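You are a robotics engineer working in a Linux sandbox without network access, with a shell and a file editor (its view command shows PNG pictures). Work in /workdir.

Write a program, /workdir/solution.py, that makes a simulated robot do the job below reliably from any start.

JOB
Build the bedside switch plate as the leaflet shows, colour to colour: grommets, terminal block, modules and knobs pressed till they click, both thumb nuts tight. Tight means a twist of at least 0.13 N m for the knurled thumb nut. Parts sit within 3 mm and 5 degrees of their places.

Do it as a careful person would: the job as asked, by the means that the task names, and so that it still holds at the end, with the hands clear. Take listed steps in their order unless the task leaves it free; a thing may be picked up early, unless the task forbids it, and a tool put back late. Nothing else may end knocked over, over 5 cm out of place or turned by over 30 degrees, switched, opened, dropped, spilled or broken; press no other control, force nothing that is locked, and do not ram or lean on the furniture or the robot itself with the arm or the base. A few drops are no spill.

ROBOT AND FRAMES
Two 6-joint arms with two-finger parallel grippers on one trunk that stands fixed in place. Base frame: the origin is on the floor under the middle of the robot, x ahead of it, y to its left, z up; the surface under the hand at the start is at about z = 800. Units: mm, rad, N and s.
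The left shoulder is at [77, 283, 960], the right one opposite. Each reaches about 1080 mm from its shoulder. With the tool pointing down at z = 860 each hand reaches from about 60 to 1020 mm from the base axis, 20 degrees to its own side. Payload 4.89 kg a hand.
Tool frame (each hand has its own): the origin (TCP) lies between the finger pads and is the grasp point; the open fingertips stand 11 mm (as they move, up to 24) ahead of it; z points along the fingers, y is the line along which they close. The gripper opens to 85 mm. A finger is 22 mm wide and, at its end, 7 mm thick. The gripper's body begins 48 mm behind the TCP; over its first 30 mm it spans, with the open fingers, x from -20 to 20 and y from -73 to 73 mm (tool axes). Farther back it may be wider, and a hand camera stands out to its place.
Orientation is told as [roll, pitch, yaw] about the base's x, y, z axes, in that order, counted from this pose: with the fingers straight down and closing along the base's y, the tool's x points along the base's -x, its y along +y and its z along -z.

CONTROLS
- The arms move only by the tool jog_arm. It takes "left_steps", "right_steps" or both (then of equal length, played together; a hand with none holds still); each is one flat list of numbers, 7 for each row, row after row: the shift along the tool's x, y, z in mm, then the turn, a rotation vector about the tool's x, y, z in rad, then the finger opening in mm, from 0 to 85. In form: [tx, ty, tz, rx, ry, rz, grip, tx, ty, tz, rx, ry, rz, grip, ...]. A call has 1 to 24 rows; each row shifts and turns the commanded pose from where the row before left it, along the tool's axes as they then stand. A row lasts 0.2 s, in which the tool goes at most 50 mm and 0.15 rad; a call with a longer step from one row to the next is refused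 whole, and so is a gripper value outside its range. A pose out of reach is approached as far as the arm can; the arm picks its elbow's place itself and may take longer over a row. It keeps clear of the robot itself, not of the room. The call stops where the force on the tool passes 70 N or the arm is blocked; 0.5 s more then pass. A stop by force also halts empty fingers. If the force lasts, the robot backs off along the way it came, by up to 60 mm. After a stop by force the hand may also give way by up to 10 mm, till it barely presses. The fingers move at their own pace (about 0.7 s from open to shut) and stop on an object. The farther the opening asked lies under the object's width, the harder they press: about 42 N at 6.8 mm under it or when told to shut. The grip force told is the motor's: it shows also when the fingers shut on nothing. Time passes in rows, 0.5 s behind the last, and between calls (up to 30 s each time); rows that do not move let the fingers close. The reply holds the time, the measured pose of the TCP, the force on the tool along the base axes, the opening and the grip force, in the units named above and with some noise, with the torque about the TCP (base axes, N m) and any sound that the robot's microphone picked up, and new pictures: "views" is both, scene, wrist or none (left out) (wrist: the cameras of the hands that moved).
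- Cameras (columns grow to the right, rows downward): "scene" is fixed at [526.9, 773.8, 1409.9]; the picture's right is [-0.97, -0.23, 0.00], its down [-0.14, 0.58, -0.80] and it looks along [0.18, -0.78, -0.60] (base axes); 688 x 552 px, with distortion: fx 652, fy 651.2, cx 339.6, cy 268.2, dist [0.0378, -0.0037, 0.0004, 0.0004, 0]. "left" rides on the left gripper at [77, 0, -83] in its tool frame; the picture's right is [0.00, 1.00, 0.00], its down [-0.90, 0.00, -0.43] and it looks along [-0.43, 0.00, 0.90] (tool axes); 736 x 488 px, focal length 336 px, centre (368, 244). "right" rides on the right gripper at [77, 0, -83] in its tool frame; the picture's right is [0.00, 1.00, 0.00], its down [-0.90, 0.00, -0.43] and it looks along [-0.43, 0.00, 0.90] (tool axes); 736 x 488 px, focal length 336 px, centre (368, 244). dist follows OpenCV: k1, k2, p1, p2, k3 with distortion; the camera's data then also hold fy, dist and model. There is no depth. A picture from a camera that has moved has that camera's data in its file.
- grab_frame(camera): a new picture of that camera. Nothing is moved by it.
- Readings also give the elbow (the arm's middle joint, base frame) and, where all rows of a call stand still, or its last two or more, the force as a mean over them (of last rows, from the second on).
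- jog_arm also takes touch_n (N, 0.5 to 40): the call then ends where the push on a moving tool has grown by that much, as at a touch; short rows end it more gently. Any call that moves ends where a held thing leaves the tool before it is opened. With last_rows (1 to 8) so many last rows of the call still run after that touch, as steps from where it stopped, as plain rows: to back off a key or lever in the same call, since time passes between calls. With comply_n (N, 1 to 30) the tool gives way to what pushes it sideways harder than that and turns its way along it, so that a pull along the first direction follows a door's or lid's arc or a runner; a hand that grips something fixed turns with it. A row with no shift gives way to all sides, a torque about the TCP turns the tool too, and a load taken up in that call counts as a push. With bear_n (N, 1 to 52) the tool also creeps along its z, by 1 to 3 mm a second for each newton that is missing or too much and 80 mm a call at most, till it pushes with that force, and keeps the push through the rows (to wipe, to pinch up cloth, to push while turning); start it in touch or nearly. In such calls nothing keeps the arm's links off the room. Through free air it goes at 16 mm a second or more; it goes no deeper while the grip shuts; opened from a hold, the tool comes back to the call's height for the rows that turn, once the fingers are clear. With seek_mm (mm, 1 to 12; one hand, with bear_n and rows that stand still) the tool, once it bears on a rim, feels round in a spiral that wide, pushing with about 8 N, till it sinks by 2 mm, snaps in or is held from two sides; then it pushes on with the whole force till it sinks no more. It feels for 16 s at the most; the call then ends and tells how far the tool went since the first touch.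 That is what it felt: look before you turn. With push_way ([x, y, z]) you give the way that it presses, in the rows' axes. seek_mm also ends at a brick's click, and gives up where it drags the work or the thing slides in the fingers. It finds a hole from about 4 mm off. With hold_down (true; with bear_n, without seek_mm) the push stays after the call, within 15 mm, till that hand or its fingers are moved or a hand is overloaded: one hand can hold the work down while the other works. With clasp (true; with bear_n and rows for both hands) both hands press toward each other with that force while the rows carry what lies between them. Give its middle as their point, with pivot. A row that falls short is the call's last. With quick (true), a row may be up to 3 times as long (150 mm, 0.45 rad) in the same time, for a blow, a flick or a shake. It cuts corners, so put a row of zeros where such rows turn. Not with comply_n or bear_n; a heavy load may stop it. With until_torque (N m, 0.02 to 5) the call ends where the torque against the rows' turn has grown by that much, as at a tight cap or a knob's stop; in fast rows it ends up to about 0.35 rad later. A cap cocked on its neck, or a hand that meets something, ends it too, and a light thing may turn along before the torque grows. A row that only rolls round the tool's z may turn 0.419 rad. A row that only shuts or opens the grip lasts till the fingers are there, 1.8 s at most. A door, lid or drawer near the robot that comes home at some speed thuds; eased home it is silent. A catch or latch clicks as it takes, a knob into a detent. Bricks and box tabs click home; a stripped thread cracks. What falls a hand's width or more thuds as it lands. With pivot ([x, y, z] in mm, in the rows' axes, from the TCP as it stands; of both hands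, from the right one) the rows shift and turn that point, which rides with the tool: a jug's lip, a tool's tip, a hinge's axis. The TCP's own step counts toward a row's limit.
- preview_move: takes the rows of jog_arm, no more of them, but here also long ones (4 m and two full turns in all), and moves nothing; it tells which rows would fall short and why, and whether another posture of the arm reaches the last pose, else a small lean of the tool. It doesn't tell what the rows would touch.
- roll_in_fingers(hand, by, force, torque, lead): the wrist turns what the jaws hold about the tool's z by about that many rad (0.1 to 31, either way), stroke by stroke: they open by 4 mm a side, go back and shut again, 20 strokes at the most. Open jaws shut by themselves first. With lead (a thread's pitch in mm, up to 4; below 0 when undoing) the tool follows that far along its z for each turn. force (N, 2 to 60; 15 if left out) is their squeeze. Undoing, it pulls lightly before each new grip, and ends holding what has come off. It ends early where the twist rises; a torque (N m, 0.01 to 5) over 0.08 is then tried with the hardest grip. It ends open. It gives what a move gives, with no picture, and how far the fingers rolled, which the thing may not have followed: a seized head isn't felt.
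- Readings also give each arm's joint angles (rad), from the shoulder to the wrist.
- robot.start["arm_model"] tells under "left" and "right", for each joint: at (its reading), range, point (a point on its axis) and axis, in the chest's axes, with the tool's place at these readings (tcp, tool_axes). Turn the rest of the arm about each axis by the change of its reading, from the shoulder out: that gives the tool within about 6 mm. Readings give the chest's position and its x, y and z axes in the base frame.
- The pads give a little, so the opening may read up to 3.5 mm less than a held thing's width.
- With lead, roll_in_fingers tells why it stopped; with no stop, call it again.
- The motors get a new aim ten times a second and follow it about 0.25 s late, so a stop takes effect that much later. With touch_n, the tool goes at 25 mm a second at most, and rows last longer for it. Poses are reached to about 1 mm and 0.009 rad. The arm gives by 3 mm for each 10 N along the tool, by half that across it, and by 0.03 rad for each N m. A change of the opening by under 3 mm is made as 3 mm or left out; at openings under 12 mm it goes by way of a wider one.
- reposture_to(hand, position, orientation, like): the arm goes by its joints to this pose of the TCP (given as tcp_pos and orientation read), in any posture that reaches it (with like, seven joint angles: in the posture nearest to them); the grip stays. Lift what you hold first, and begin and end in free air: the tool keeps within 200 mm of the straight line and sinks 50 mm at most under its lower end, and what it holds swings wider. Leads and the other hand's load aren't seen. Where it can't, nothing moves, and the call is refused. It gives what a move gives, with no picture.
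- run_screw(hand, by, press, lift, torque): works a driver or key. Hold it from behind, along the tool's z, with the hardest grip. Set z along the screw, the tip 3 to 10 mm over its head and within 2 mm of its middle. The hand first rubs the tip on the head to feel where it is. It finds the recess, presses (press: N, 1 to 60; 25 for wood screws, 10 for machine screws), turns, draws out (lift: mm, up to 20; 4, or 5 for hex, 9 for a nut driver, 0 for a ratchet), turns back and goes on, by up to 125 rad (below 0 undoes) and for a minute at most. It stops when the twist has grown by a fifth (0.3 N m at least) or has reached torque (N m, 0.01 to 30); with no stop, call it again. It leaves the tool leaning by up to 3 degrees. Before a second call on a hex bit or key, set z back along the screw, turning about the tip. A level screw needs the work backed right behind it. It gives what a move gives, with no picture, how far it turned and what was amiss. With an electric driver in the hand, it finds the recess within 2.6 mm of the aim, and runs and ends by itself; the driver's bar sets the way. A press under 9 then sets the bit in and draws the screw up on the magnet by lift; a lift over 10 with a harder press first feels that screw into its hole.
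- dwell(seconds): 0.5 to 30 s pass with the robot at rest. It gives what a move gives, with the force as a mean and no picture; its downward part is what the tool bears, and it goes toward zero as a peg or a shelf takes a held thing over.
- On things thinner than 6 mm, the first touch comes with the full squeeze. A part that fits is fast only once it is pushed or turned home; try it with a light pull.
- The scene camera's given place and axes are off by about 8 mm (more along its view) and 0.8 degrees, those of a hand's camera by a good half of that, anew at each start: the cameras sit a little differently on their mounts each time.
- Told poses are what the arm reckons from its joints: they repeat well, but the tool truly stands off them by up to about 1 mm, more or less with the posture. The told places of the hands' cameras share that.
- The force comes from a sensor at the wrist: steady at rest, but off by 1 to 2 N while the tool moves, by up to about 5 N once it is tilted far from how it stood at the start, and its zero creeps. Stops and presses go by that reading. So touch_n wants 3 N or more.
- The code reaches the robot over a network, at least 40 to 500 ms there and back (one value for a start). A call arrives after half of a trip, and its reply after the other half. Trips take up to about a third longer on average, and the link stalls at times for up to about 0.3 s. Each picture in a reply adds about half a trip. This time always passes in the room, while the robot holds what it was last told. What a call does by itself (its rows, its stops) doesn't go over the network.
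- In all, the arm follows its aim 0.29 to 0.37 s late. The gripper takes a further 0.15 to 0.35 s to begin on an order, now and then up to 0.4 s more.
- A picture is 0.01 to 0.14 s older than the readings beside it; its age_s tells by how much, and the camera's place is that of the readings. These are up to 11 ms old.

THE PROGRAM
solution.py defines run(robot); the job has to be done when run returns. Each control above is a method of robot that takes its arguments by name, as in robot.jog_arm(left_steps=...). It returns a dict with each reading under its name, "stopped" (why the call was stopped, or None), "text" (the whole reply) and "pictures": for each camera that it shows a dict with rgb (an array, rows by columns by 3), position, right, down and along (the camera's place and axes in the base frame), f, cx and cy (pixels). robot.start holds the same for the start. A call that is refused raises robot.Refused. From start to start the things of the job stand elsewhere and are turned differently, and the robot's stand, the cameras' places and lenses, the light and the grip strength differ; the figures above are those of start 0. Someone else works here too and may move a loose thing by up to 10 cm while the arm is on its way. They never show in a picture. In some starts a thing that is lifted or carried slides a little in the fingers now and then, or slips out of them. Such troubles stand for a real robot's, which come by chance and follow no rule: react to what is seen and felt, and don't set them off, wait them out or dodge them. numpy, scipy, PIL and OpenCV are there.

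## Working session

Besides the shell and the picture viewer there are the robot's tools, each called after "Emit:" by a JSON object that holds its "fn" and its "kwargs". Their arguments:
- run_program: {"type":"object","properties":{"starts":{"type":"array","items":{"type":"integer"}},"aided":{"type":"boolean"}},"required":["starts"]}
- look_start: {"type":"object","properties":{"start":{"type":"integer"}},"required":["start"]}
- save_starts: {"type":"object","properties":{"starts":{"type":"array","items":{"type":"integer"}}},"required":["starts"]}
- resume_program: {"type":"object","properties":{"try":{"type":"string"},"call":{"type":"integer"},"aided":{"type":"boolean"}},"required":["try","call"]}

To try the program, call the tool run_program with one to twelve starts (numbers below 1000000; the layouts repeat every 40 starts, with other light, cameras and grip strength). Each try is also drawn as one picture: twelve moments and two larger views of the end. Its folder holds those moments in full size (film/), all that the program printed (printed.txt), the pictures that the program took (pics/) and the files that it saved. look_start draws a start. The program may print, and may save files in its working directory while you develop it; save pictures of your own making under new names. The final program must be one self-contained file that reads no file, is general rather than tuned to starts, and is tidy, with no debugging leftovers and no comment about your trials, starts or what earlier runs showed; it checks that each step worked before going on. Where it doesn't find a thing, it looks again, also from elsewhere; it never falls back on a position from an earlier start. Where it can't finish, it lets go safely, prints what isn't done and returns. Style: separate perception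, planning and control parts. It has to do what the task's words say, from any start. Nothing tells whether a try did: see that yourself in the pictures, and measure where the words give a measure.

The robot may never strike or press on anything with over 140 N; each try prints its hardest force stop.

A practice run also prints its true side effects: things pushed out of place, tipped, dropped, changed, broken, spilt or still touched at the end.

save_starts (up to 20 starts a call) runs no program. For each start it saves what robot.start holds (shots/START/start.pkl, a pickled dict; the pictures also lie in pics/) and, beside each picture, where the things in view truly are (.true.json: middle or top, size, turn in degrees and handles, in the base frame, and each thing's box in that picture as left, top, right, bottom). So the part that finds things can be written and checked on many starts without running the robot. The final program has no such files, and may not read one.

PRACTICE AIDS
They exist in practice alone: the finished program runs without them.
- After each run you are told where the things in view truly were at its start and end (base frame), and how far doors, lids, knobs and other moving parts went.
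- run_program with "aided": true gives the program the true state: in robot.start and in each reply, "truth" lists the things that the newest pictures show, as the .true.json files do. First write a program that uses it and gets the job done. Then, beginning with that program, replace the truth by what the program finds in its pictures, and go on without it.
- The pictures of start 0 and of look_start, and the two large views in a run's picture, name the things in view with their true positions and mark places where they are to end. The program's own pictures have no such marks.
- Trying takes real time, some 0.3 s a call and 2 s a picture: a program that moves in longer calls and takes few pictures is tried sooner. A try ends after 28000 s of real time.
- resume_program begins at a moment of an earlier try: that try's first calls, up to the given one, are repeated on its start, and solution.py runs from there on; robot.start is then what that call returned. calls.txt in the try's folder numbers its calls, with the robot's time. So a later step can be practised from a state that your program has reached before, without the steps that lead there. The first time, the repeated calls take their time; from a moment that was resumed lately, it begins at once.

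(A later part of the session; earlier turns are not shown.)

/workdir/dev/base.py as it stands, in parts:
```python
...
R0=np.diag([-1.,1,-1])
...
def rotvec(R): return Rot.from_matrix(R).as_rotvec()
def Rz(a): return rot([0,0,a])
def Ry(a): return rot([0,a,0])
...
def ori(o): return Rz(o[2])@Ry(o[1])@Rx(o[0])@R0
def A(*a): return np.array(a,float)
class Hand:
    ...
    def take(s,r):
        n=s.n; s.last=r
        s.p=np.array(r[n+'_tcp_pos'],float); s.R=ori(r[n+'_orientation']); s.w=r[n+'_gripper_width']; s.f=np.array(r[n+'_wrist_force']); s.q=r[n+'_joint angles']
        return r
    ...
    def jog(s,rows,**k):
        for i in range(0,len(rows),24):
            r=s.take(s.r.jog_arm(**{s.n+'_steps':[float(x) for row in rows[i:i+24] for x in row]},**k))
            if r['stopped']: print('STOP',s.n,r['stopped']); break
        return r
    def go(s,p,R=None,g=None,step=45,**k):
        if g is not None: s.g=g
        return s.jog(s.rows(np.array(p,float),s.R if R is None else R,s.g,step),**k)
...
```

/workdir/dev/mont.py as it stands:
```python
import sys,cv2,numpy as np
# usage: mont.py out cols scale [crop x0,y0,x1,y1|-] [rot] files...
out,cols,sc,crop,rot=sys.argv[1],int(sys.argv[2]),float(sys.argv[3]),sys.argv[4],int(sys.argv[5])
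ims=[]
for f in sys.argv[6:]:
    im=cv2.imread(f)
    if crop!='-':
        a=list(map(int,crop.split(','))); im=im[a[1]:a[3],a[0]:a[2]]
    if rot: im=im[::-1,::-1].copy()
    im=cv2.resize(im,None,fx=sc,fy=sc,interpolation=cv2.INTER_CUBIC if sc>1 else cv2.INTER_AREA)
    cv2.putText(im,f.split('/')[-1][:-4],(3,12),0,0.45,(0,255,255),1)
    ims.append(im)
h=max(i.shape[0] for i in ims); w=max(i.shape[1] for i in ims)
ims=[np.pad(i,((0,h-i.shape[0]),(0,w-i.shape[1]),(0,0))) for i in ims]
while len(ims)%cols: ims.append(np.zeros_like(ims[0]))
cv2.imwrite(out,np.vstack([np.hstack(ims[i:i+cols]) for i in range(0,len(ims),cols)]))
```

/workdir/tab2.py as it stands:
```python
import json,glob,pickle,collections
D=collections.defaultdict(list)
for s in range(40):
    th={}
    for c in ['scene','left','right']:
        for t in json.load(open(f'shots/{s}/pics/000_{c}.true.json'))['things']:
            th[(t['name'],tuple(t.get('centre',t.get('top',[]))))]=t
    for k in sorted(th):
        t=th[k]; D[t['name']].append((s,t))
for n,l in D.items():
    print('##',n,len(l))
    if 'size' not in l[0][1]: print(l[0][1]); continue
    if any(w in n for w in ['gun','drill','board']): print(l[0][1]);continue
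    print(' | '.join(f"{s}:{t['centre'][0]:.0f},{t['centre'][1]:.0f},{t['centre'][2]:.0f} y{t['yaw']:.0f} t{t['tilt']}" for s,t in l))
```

View /workdir/pics/a.png

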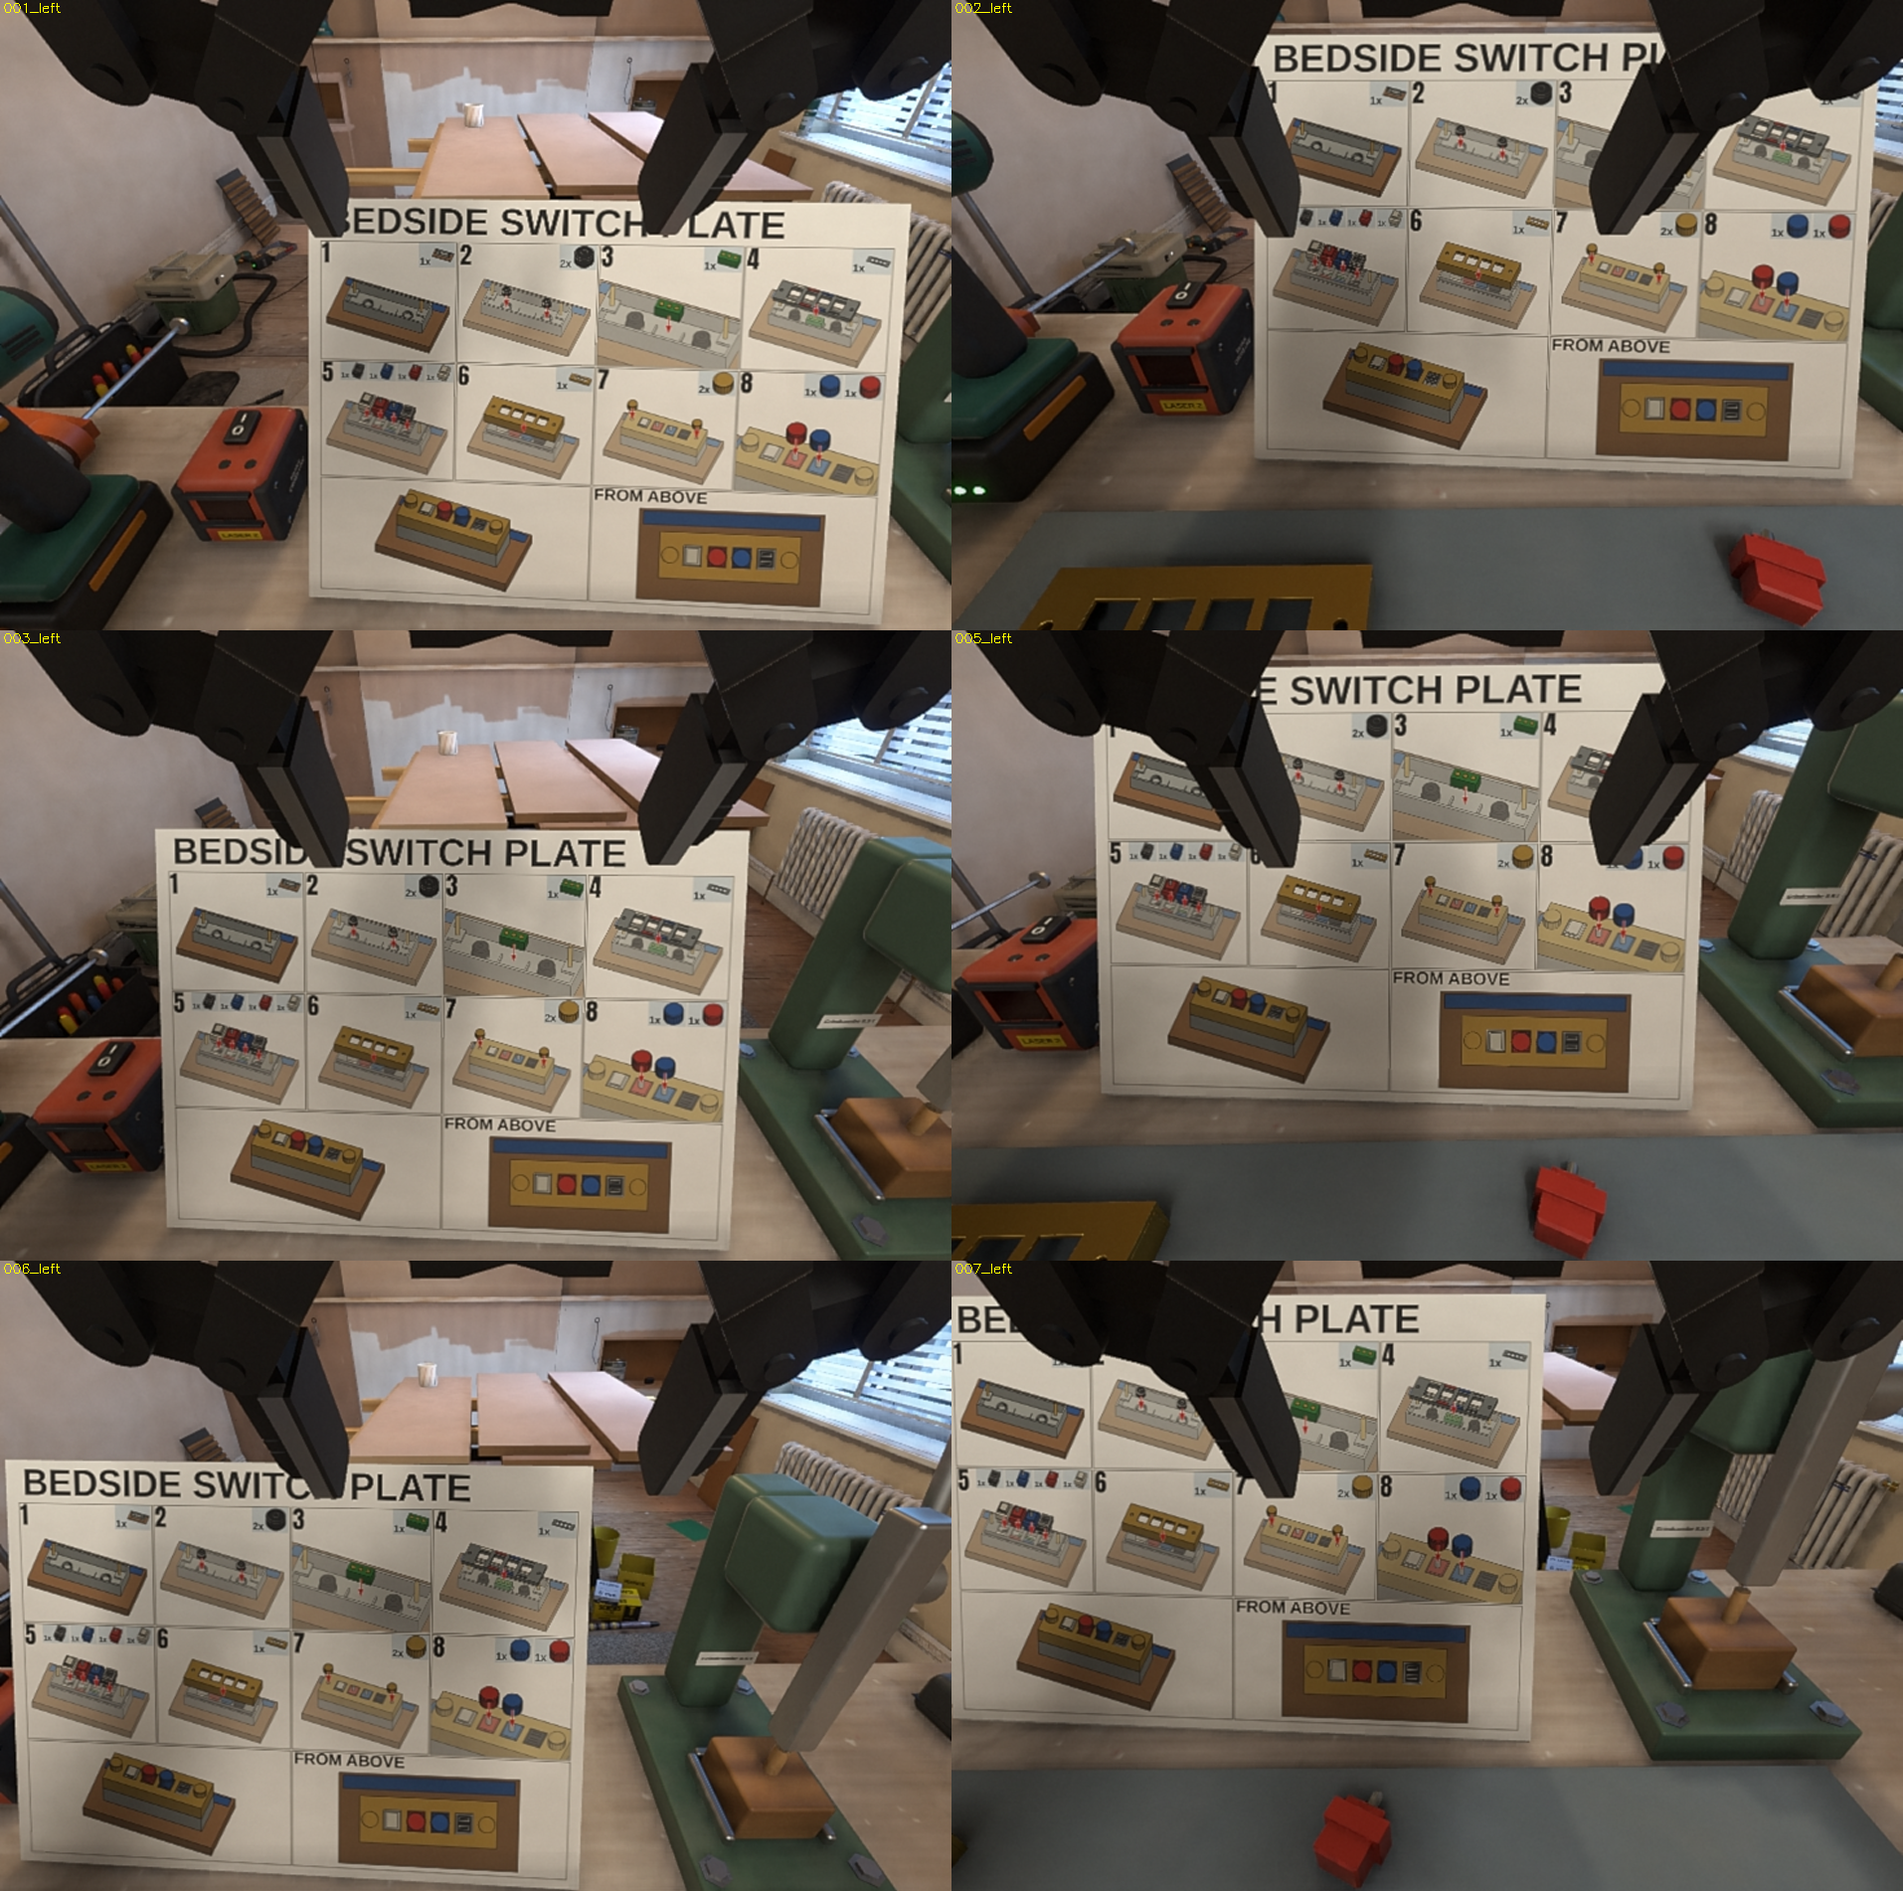

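```bash
cd /workdir; P=runs/004_start0/pics; python3 dev/mont.py pics/a.png 2 1.3 - 1 $P/011_left.png $P/013_left.png $P/014_left.png $P/015_left.png $P/017_left.png $P/018_left.png;  python3 dev/mont.py pics/b.png 3 1.4 130,60,600,400 1 $P/0[234][0-9]_right.png
```

```text
(no output)
```

View /workdir/pics/a.png

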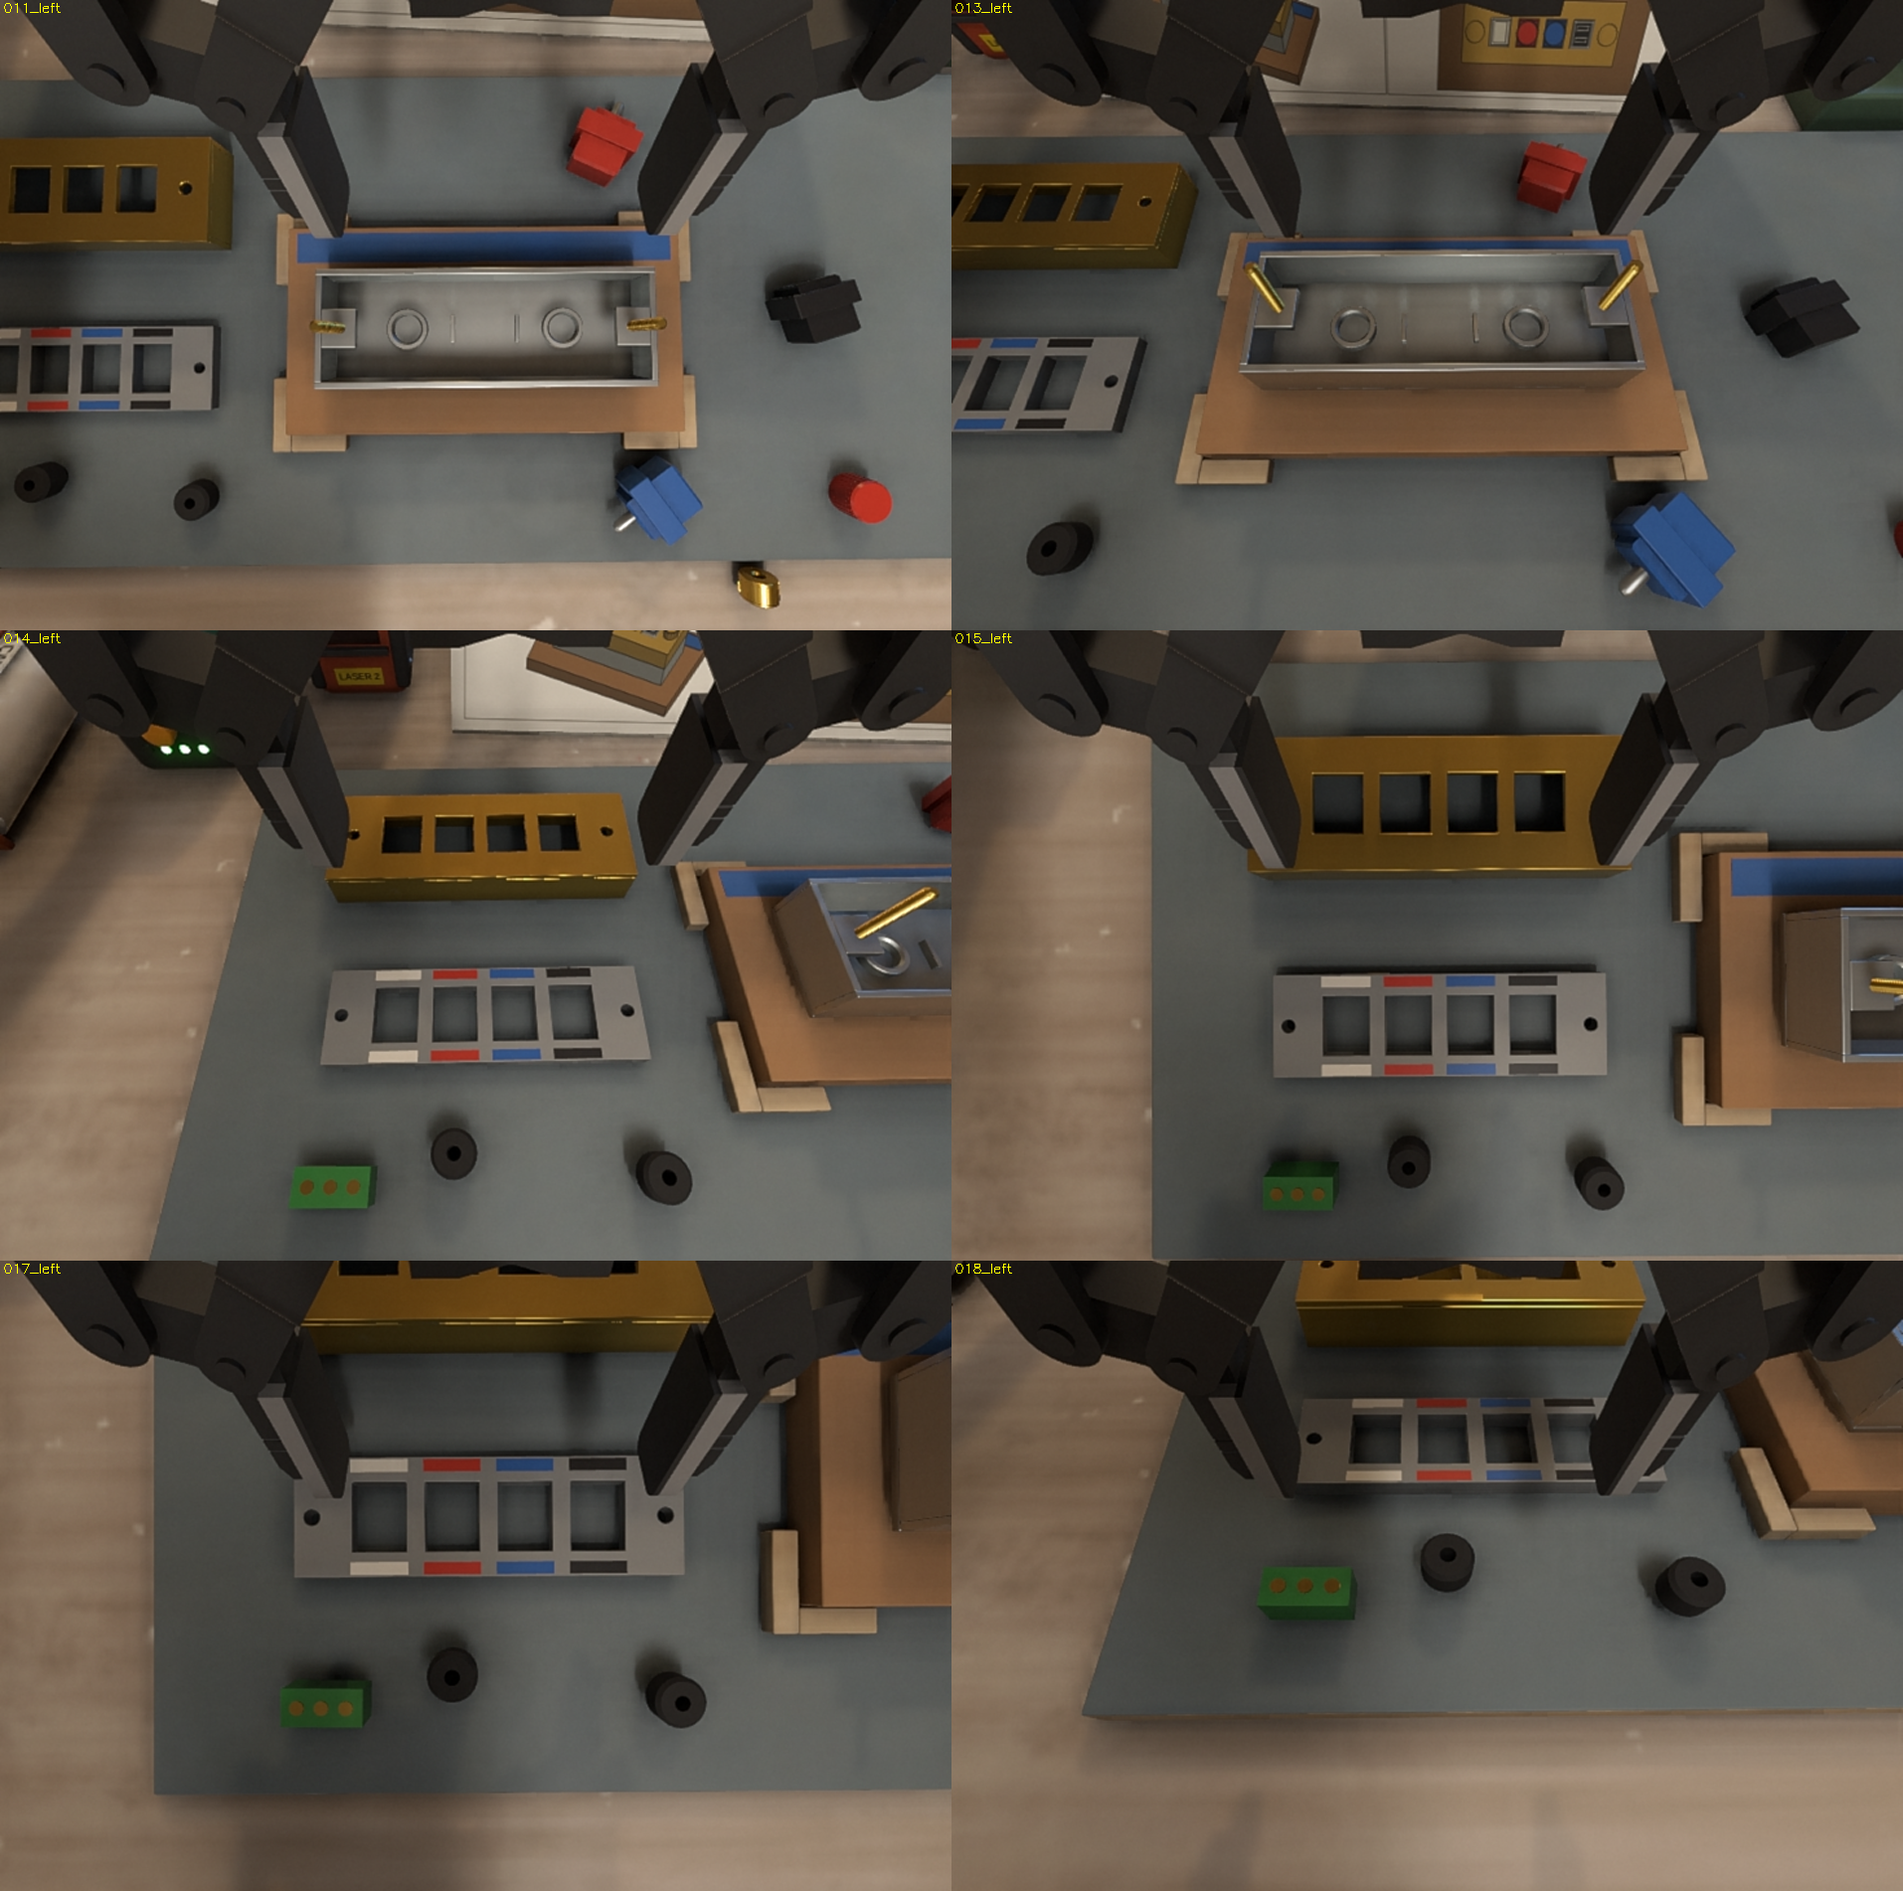

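View /workdir/pics/b.png

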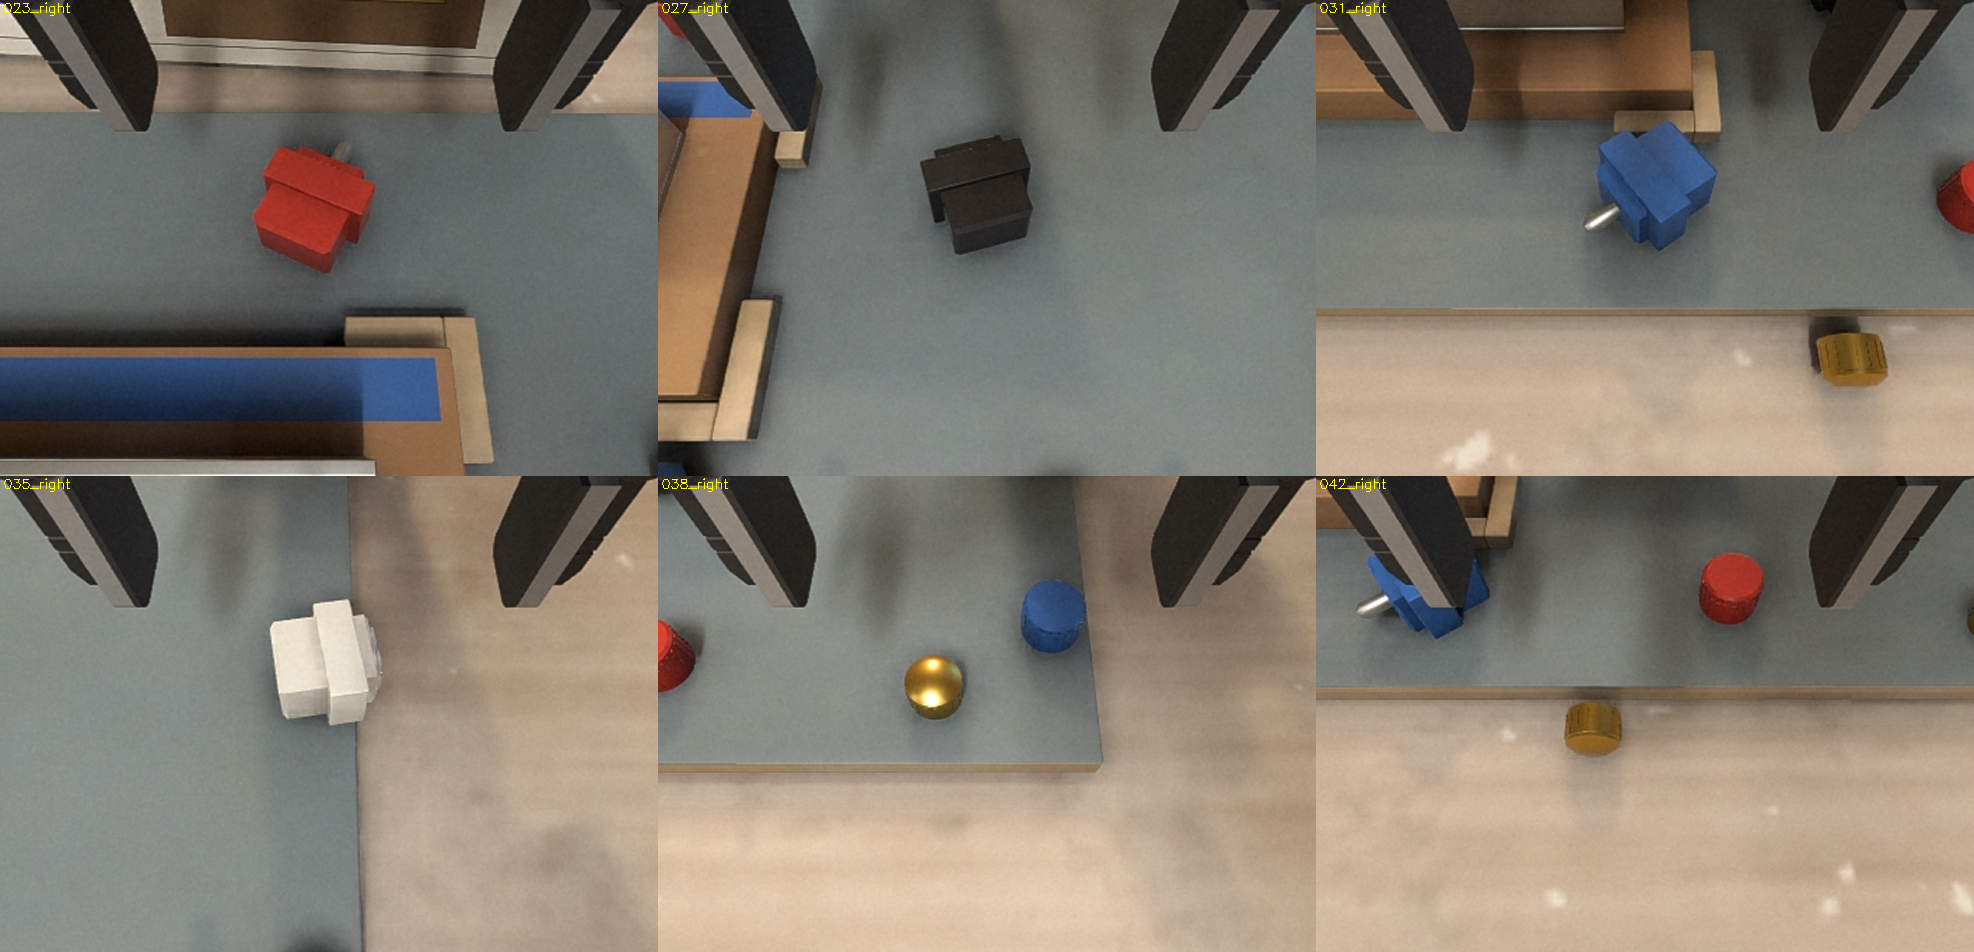

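View /workdir/runs/004_start0/film.png

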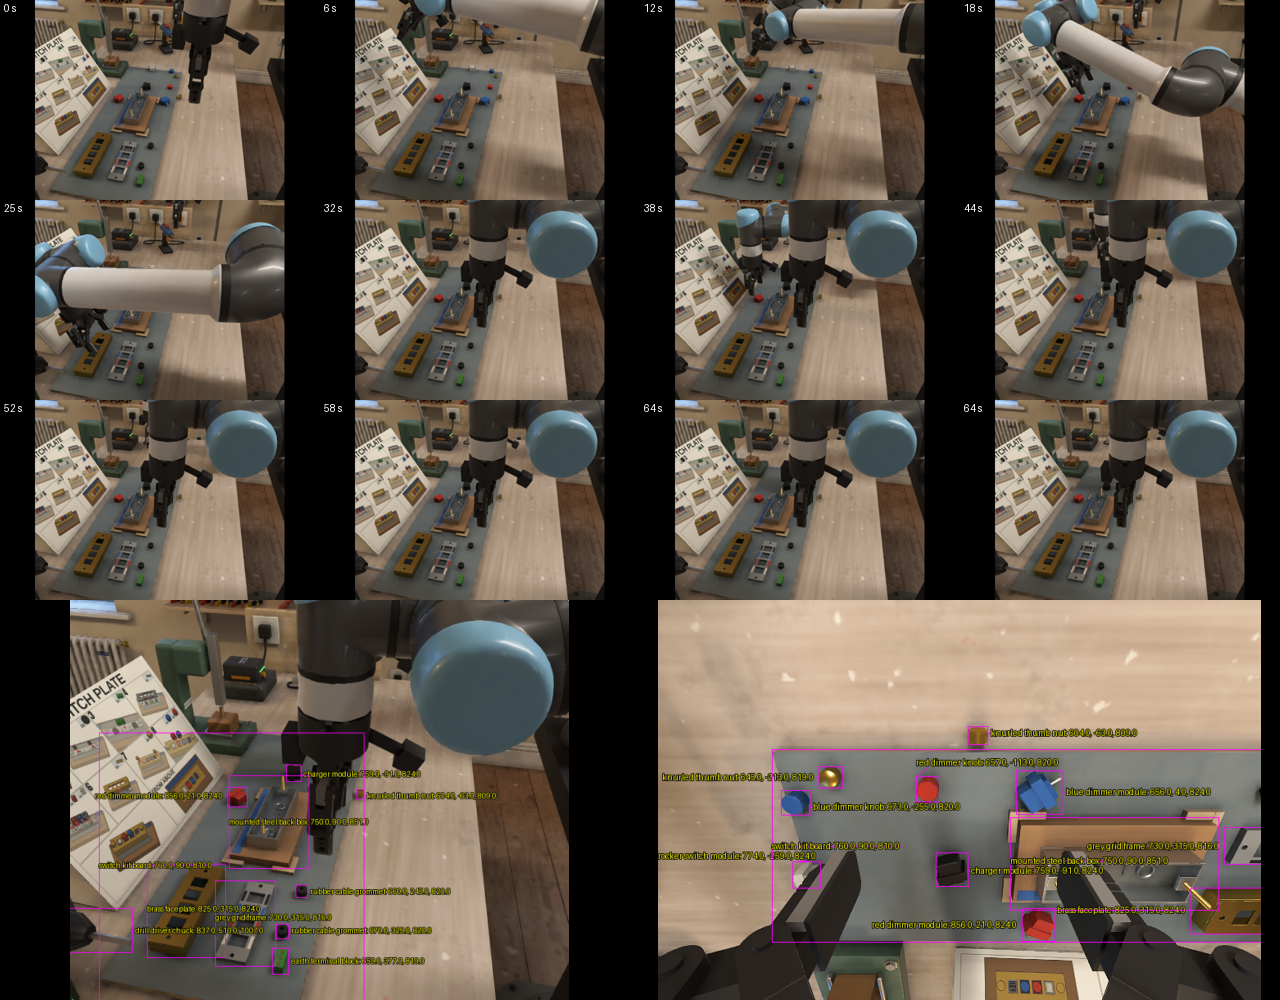

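```bash
cd /workdir; ls runs/004_start0/film
python3 - <<'E'
import pickle
for s in range(0,40,3):
    st=pickle.load(open(f'shots/{s}/start.pkl','rb'))
    for c in ('left','right'):
        p=st['pictures'][c]; print(s,c,{k:v for k,v in p.items() if k in('f','cx','cy','fy','dist')},p['rgb'].shape,p['position']-st[c+'_tcp_pos'],p['along'],p['rgb'].mean((0,1)).round())
E
```

```text
00_0s.png
01_6s.png
02_12s.png
03_18s.png
04_25s.png
05_32s.png
06_38s.png
07_44s.png
08_52s.png
09_58s.png
10_64s.png
11_64s.png
0 left {'f': 336.0, 'cx': 368.0, 'cy': 244.0} (488, 736, 3) [-77.1   0.   83.6] [ 4.303e-01  8.000e-04 -9.027e-01] [113.  98.  85.]
0 right {'f': 336.0, 'cx': 368.0, 'cy': 244.0} (488, 736, 3) [-77.3   0.4  83. ] [ 0.4293  0.0019 -0.9031] [119. 106.  93.]
3 left {'f': 336.0, 'cx': 368.0, 'cy': 244.0} (488, 736, 3) [-77.    0.2  83.4] [ 4.302e-01 -8.000e-04 -9.027e-01] [119. 102.  85.]
3 right {'f': 336.0, 'cx': 368.0, 'cy': 244.0} (488, 736, 3) [-77.3  -0.4  83.2] [ 4.304e-01 -5.000e-04 -9.026e-01] [133. 116.  98.]
6 left {'f': 336.0, 'cx': 368.0, 'cy': 244.0} (488, 736, 3) [-76.7  -0.2  83.8] [ 0.4308 -0.0011 -0.9024] [156. 116.  91.]
6 right {'f': 336.0, 'cx': 368.0, 'cy': 244.0} (488, 736, 3) [-76.2   0.3  83.2] [ 4.311e-01 -1.000e-04 -9.023e-01] [97. 77. 63.]
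9 left {'f': 336.0, 'cx': 368.0, 'cy': 244.0} (488, 736, 3) [-76.7   0.1  83.5] [ 4.312e-01 -4.000e-04 -9.022e-01] [141. 125. 106.]
9 right {'f': 336.0, 'cx': 368.0, 'cy': 244.0} (488, 736, 3) [-76.8   0.6  82.8] [ 0.4324  0.0011 -0.9017] [114. 105.  92.]
12 left {'f': 336.0, 'cx': 368.0, 'cy': 244.0} (488, 736, 3) [-76.9  -0.3  83.8] [ 4.317e-01  2.000e-04 -9.021e-01] [104.  90.  76.]
12 right {'f': 336.0, 'cx': 368.0, 'cy': 244.0} (488, 736, 3) [-76.1   0.1  83. ] [ 4.316e-01  6.000e-04 -9.021e-01] [125. 102.  85.]
15 left {'f': 336.0, 'cx': 368.0, 'cy': 244.0} (488, 736, 3) [-76.8   0.3  83.4] [ 0.4297  0.001  -0.9029] [99. 89. 77.]
15 right {'f': 336.0, 'cx': 368.0, 'cy': 244.0} (488, 736, 3) [-77.5   0.5  82.9] [ 4.294e-01 -6.000e-04 -9.031e-01] [104.  89.  76.]
18 left {'f': 336.0, 'cx': 368.0, 'cy': 244.0} (488, 736, 3) [-77.3  -0.4  83.2] [ 4.304e-01 -3.000e-04 -9.026e-01] [99. 85. 73.]
18 right {'f': 336.0, 'cx': 368.0, 'cy': 244.0} (488, 736, 3) [-74.5  -0.3  79.2] [ 0.4325 -0.0031 -0.9016] [103.  90.  76.]
21 left {'f': 336.0, 'cx': 368.0, 'cy': 244.0} (488, 736, 3) [-76.6   0.3  83.3] [ 4.321e-01 -3.000e-04 -9.018e-01] [102.  89.  76.]
21 right {'f': 336.0, 'cx': 368.0, 'cy': 244.0} (488, 736, 3) [-76.7   0.8  83. ] [ 4.321e-01  1.000e-04 -9.018e-01] [137. 120. 105.]
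24 left {'f': 336.0, 'cx': 368.0, 'cy': 244.0} (488, 736, 3) [-77.    0.1  83.4] [ 0.4278  0.     -0.9038] [138. 125. 109.]
24 right {'f': 336.0, 'cx': 368.0, 'cy': 244.0} (488, 736, 3) [-77.5  -0.2  83.3] [ 4.279e-01 -3.000e-04 -9.038e-01] [126. 108.  94.]
27 left {'f': 336.0, 'cx': 368.0, 'cy': 244.0} (488, 736, 3) [-76.8  -0.4  83.4] [ 4.305e-01  5.000e-04 -9.026e-01] [138. 125. 110.]
27 right {'f': 336.0, 'cx': 368.0, 'cy': 244.0} (488, 736, 3) [-76.3  -0.5  83. ] [ 0.4322  0.0016 -0.9018] [124. 113.  99.]
30 left {'f': 336.0, 'cx': 368.0, 'cy': 244.0} (488, 736, 3) [-76.8   0.2  83.5] [ 4.309e-01  4.000e-04 -9.023e-01] [136. 119. 104.]
30 right {'f': 336.0, 'cx': 368.0, 'cy': 244.0} (488, 736, 3) [-77.1   0.9  82.7] [ 4.313e-01  9.000e-04 -9.021e-01] [157. 141. 121.]
33 left {'f': 336.0, 'cx': 368.0, 'cy': 244.0} (488, 736, 3) [-77.    0.2  83.3] [ 4.299e-01  5.000e-04 -9.028e-01] [130. 110.  92.]
33 right {'f': 336.0, 'cx': 368.0, 'cy': 244.0} (488, 736, 3) [-77.6  -0.7  83. ] [ 4.299e-01  6.000e-04 -9.029e-01] [96. 84. 73.]
36 left {'f': 336.0, 'cx': 368.0, 'cy': 244.0} (488, 736, 3) [-76.5   0.3  83.6] [ 0.4291  0.001  -0.9033] [124. 105.  87.]
36 right {'f': 336.0, 'cx': 368.0, 'cy': 244.0} (488, 736, 3) [-77.2   0.7  83. ] [ 0.4295  0.0028 -0.9031] [117. 101.  87.]
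39 left {'f': 336.0, 'cx': 368.0, 'cy': 244.0} (488, 736, 3) [-77.    0.5  83.9] [ 0.4305 -0.001  -0.9026] [117.  96.  79.]
39 right {'f': 336.0, 'cx': 368.0, 'cy': 244.0} (488, 736, 3) [-77.3  -0.5  82.7] [ 4.310e-01  3.000e-04 -9.023e-01] [124.  98.  76.]
```

```bash
cd /workdir; cat > dev/log.py <<'E'
class Logged:
    def __init__(s,robot):
        s._r=robot; s.start=robot.start; s.Refused=robot.Refused; s._n=0; os.makedirs('log',exist_ok=True); s._save('start',{},robot.start)
    def _save(s,name,k,r):
        pickle.dump((name,k,r),open('log/%04d.pkl'%s._n,'wb')); s._n+=1
    def __getattr__(s,name):
        f=getattr(s._r,name)
        def g(**k):
            r=f(**k); s._save(name,k,r); return r
        return g
E
cat > dev/e2.py <<'E'
def look(H,target,dist,az,el):
    # camera looks at target; az = tool yaw, el = camera tilt from vertical (forward)
    R=Rz(az)@Ry(0.444-el)@R0
    al=R@A(-.43,0,.903); c=A(*target)-al*dist
    p=c-R@A(77,0,-83)
    r=H.go(p,R,views='wrist')
    return r
def run(robot):
    robot=Logged(robot)
    L=Hand(robot,'left'); R=Hand(robot,'right')
    def err(H,p,Rr): print(np.round(H.p-p,1),np.round(rotvec(H.R@Rr.T),3))
    for p in (A(600,300,1000),A(700,200,950),A(600,200,950)):
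        for i in range(4):
            L.go(p,R0); err(L,p,R0)
        for i in range(2):
            L.jog([[0,0,0,0,0,0,85]]); err(L,p,R0)
        for i in range(3):
            L.jog([[0,0.3,0,0,0,0,85]]); err(L,p,R0)
        L.take(robot.dwell(seconds=1)); err(L,p,R0)
        print()
    B=(750,90,840)
    for H in (L,R):
        for az,el,d in ((0,0,200),(0,.44,200),(0.8,.44,220),(1.57,.44,200),(1.57,.1,200),(0,.2,300),(-.8,.44,220),(-1.57,.44,200),(-1.57,.1,200),(0,.75,240),(0,-.15,200)):
            look(H,B,d,az,el)
        if H is L:
            for T in ((730,315,820),(825,315,830)):
                for az,el,d in ((0,0,170),(0,.44,170),(-1.2,.44,180)): look(H,T,d,az,el)
            L.go([600,400,1100],R0)
    for T in ((759,-91,824),(774,-259,824),(656,4,824)):
        R.go([R.p[0],R.p[1],1000],R.R)
        for az,el,d in ((0,0,150),(0,.44,170),(1.57,.44,170),(-1.57,.44,170)): look(R,T,d,az,el)
    R.go([R.p[0],R.p[1],1000],R0)
E
cat dev/base.py dev/log.py dev/e2.py > solution.py
```

```text
(no output)
```

Emit:
{"fn": "run_program", "kwargs": {"starts": [0]}}

```text
start 0: the program ran to its end; ended at 161 s after 75 calls; force stops 0; side effects: none; picture: runs/005_start0/film.png
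truly, at the start (base frame, mm): grey grid frame middle [730.0, 315.0, 816.0], turned -90.0 degrees; brass faceplate middle [825.0, 315.0, 824.0], turned -90.0 degrees; rubber cable grommet middle [660.0, 245.0, 820.0], turned -90.0 degrees; rubber cable grommet middle [670.0, 329.0, 820.0], turned -89.0 degrees; earth terminal block middle [659.0, 377.0, 819.0], turned -91.0 degrees; rocker switch module middle [774.0, -259.0, 824.0], turned 103.0 degrees; red dimmer module middle [856.0, 21.0, 824.0], turned 155.0 degrees; blue dimmer module middle [656.0, 4.0, 824.0], turned -54.0 degrees; charger module middle [759.0, -91.0, 824.0], turned -164.0 degrees; knurled thumb nut middle [604.0, -63.0, 809.0], turned 90.0 degrees; red dimmer knob middle [657.0, -113.0, 820.0], turned 7.0 degrees; knurled thumb nut middle [645.0, -213.0, 819.0], turned -135.0 degrees; blue dimmer knob middle [673.0, -255.0, 820.0], turned -131.0 degrees; glue gun switch middle [750.0, -520.0, 949.0], turned to -8.0 degrees (shut -8.0, open 8.0); glue gun trigger middle [741.0, -505.0, 885.0], slid to -0.0 (shut 0.0, open 12.0); arbor press ram middle [975.0, -230.0, 990.0], slid to -0.0 (shut 0.0, open 40.0)
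truly, at the end (base frame, mm): grey grid frame middle [730.0, 315.0, 816.0], turned -90.0 degrees; brass faceplate middle [825.0, 315.0, 824.0], turned -90.0 degrees; rubber cable grommet middle [660.0, 245.0, 820.0], turned -90.0 degrees; rubber cable grommet middle [670.0, 329.0, 820.0], turned -89.0 degrees; earth terminal block middle [659.0, 377.0, 819.0], turned -91.0 degrees; red dimmer module middle [856.0, 21.0, 824.0], turned 155.0 degrees; blue dimmer module middle [656.0, 4.0, 824.0], turned -54.0 degrees; charger module middle [694.0, -107.0, 824.0], turned -167.0 degrees; knurled thumb nut middle [604.0, -63.0, 809.0], turned 90.0 degrees; red dimmer knob middle [657.0, -113.0, 820.0], turned 7.0 degrees; knurled thumb nut middle [645.0, -213.0, 819.0], turned -135.0 degrees; mounted steel back box middle [750.0, 90.0, 851.0], turned -90.0 degrees; switch kit board middle [760.0, 90.0, 810.0], turned -90.0 degrees; drill driver chuck middle [837.0, 510.0, 1007.0], turned to -0.0 degrees (shut 0.0, open 360.0); bedside switch plate leaflet middle [1031.0, 118.0, 933.0], turned -93.0 degrees; fluted dowel middle [975.0, -230.0, 882.0], slid to 0.0 (shut 0.0, open 25.0)
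truly, parts that move: glue gun switch turns from -8 (shut) to 8 (open) degrees: -8 at the start, -8 to -8 on the way, -8 at the end; glue gun trigger slides from 0 (shut) to 12 (open) mm: -0 at the start, -0 to -0 on the way, -0 at the end; arbor press ram slides from 0 (shut) to 40 (open) mm: -0 at the start, -0 to -0 on the way, -0 at the end; drill driver chuck turns from 0 (shut) to 360 (open) degrees: -0 at the start, -0 to -0 on the way, -0 at the end; drill driver battery release button slides from 0 (shut) to 4 (open) mm: -0 at the start, -0 to -0 on the way, -0 at the end; fluted dowel slides from 0 (shut) to 25 (open) mm: 0 at the start, 0 to 0 on the way, 0 at the end
[ 0.2 -0.3 -0.4] [0.    0.002 0.   ]
[-0.1 -0.2  0. ] [0. 0. 0.]
[-0.1 -0.2  0. ] [0. 0. 0.]
[-0.2  0.6  0.4] [0.    0.    0.002]
[-0.2  0.6  0.4] [0.    0.    0.002]
[-0.2  0.6  0.4] [0.    0.    0.002]
[-0.2  0.6  0.4] [0.    0.    0.002]
[-0.2  0.6  0.4] [0.    0.    0.002]
[-0.2  0.6  0.4] [0.    0.    0.002]
[-0.6  1.8  0.2] [0.    0.    0.002]

[ 0.2 -1.   0.5] [ 0.002  0.002 -0.   ]
[-0.2  0.   0. ] [0.    0.    0.002]
[-0.2 -0.1  0. ] [ 0.     0.    -0.009]
[-0.2 -0.1  0.1] [0.    0.    0.002]
[-0.2 -0.1  0.1] [0.    0.    0.002]
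[-0.2 -0.1  0.1] [0.    0.    0.002]
[1.  0.2 0.1] [0.    0.    0.002]
[0.5 1.1 0.1] [0.    0.    0.002]
[0.5 1.  0.1] [0.    0.    0.002]
[0.5 1.1 0.1] [0.    0.    0.002]

[-0.5 -0.3 -1.5] [-0.002 -0.005 -0.   ]
[0.7 0.  0.6] [-0.002 -0.002 -0.   ]
[-0.4  0.8  0.2] [-0.002 -0.003 -0.   ]
[-0.1 -0.5 -0.2] [ 0.005  0.009 -0.   ]
[-0.2 -0.4 -0.1] [ 0.005  0.007 -0.   ]
[-0.2 -0.4 -0.1] [ 0.005  0.007 -0.   ]
[-0.2 -0.4 -0.1] [ 0.005  0.007 -0.   ]
[-0.2 -0.4 -0.1] [ 0.005  0.007 -0.   ]
[-0.3  0.7 -0.3] [ 0.005  0.007 -0.   ]
[-0.3  0.7 -0.3] [ 0.005  0.009 -0.   ]
```

```bash
cd /workdir; cat > dev/ld.py <<'E'
import pickle,glob,numpy as np,sys
sys.path.insert(0,'/workdir/dev')
from base import *
def load(run):
    run=glob.glob(f'/workdir/runs/{run}*')[0]
    return [pickle.load(open(f,'rb')) for f in sorted(glob.glob(run+'/log/*.pkl'))]
def views(L,hand):
    out=[]
    for i,(n,k,r) in enumerate(L):
        p=(r.get('pictures') or {}).get(hand)
        if p is not None:
            out.append(dict(i=i,rgb=p['rgb'],c=np.array(p['position']),Rc=np.array([p['right'],p['down'],p['along']]).T,p=np.array(r[hand+'_tcp_pos']) if hand+'_tcp_pos' in r else None,R=ori(r[hand+'_orientation']) if hand+'_orientation' in r else None,q=r.get(hand+'_joint angles')))
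    return out
E
python3 - <<'E'
import sys; sys.path.insert(0,'dev')
from ld import *
L=load('005')
np.set_printoptions(suppress=True,linewidth=200)
for h in ('left','right'):
    for v in views(L,h):
        print(h,v['i'],(v['R'].T@(v['c']-v['p'])).round(2),(rotvec(v['R'].T@v['Rc'])).round(4))
E
```

```text
left 0 [ 77.1    0.15 -83.6 ] [-0.3488 -0.3489  1.5425]
left 31 [ 77.05   0.55 -83.55] [-0.3494 -0.3495  1.5408]
left 32 [ 77.02   0.03 -83.42] [-0.3491 -0.3487  1.5411]
left 33 [ 76.33   0.08 -83.75] [-0.3488 -0.3489  1.5404]
left 34 [ 76.63  -0.52 -83.5 ] [-0.3501 -0.3499  1.5409]
left 35 [ 76.99   0.04 -83.61] [-0.3478 -0.3505  1.5409]
left 36 [ 76.68  -0.13 -83.66] [-0.3491 -0.3474  1.5407]
left 37 [ 76.73   0.28 -83.82] [-0.3486 -0.3486  1.5404]
left 38 [ 77.17   0.02 -83.59] [-0.3493 -0.3476  1.5413]
left 39 [ 77.12   0.02 -83.39] [-0.3496 -0.3476  1.541 ]
left 40 [ 76.56   0.39 -83.44] [-0.3496 -0.3489  1.5414]
left 41 [ 76.81   0.4  -83.47] [-0.3498 -0.3489  1.5425]
left 42 [ 77.     0.21 -83.67] [-0.3478 -0.3481  1.5406]
left 43 [ 76.48   0.48 -83.07] [-0.349  -0.3488  1.5405]
left 44 [ 76.91   0.05 -83.35] [-0.3499 -0.3472  1.5403]
left 45 [ 76.84   0.2  -83.56] [-0.3488 -0.3478  1.5407]
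left 46 [ 76.79   0.24 -83.36] [-0.3501 -0.3479  1.5412]
left 47 [ 77.11   0.05 -83.49] [-0.3501 -0.3475  1.5405]
right 0 [ 77.47   0.48 -82.84] [-0.35   -0.349   1.5407]
right 49 [ 77.56   0.27 -82.94] [-0.3492 -0.3491  1.5405]
right 50 [ 77.24   0.35 -83.23] [-0.3493 -0.3474  1.5406]
right 51 [ 76.74   0.62 -83.15] [-0.3498 -0.348   1.5402]
right 52 [ 76.35   0.4  -83.27] [-0.3492 -0.3476  1.5419]
right 53 [ 76.37   0.52 -83.05] [-0.3497 -0.3489  1.5413]
right 54 [ 76.2    0.77 -83.42] [-0.3477 -0.3492  1.542 ]
right 55 [ 77.54   0.23 -83.15] [-0.35   -0.3488  1.5413]
right 56 [ 77.1   -0.25 -83.34] [-0.3489 -0.3474  1.5422]
right 57 [ 77.32  -0.46 -82.95] [-0.3491 -0.3486  1.5406]
right 58 [ 77.22   0.38 -83.34] [-0.3489 -0.3483  1.5416]
right 59 [ 77.37   0.25 -82.88] [-0.3498 -0.348   1.5403]
right 61 [ 77.17   0.2  -82.75] [-0.3482 -0.3476  1.5417]
right 62 [ 77.67   0.1  -83.12] [-0.3505 -0.3485  1.5407]
right 63 [ 76.2    0.48 -83.3 ] [-0.349  -0.3488  1.5418]
right 64 [ 77.17  -0.41 -83.05] [-0.349  -0.3484  1.5412]
right 66 [ 77.47   0.77 -82.82] [-0.3492 -0.3505  1.5405]
right 67 [ 77.42   0.48 -82.81] [-0.3499 -0.3488  1.5417]
right 68 [ 76.51   0.74 -83.02] [-0.3486 -0.3493  1.5398]
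right 69 [ 76.41  -0.2  -83.07] [-0.3479 -0.3487  1.5418]
right 71 [ 77.2    0.3  -83.06] [-0.3485 -0.3494  1.5402]
right 72 [ 77.49   0.52 -83.26] [-0.3491 -0.3497  1.5419]
right 73 [ 76.1    0.68 -83.3 ] [-0.348  -0.3488  1.542 ]
right 74 [ 76.67  -0.77 -82.93] [-0.3487 -0.3486  1.5412]
```

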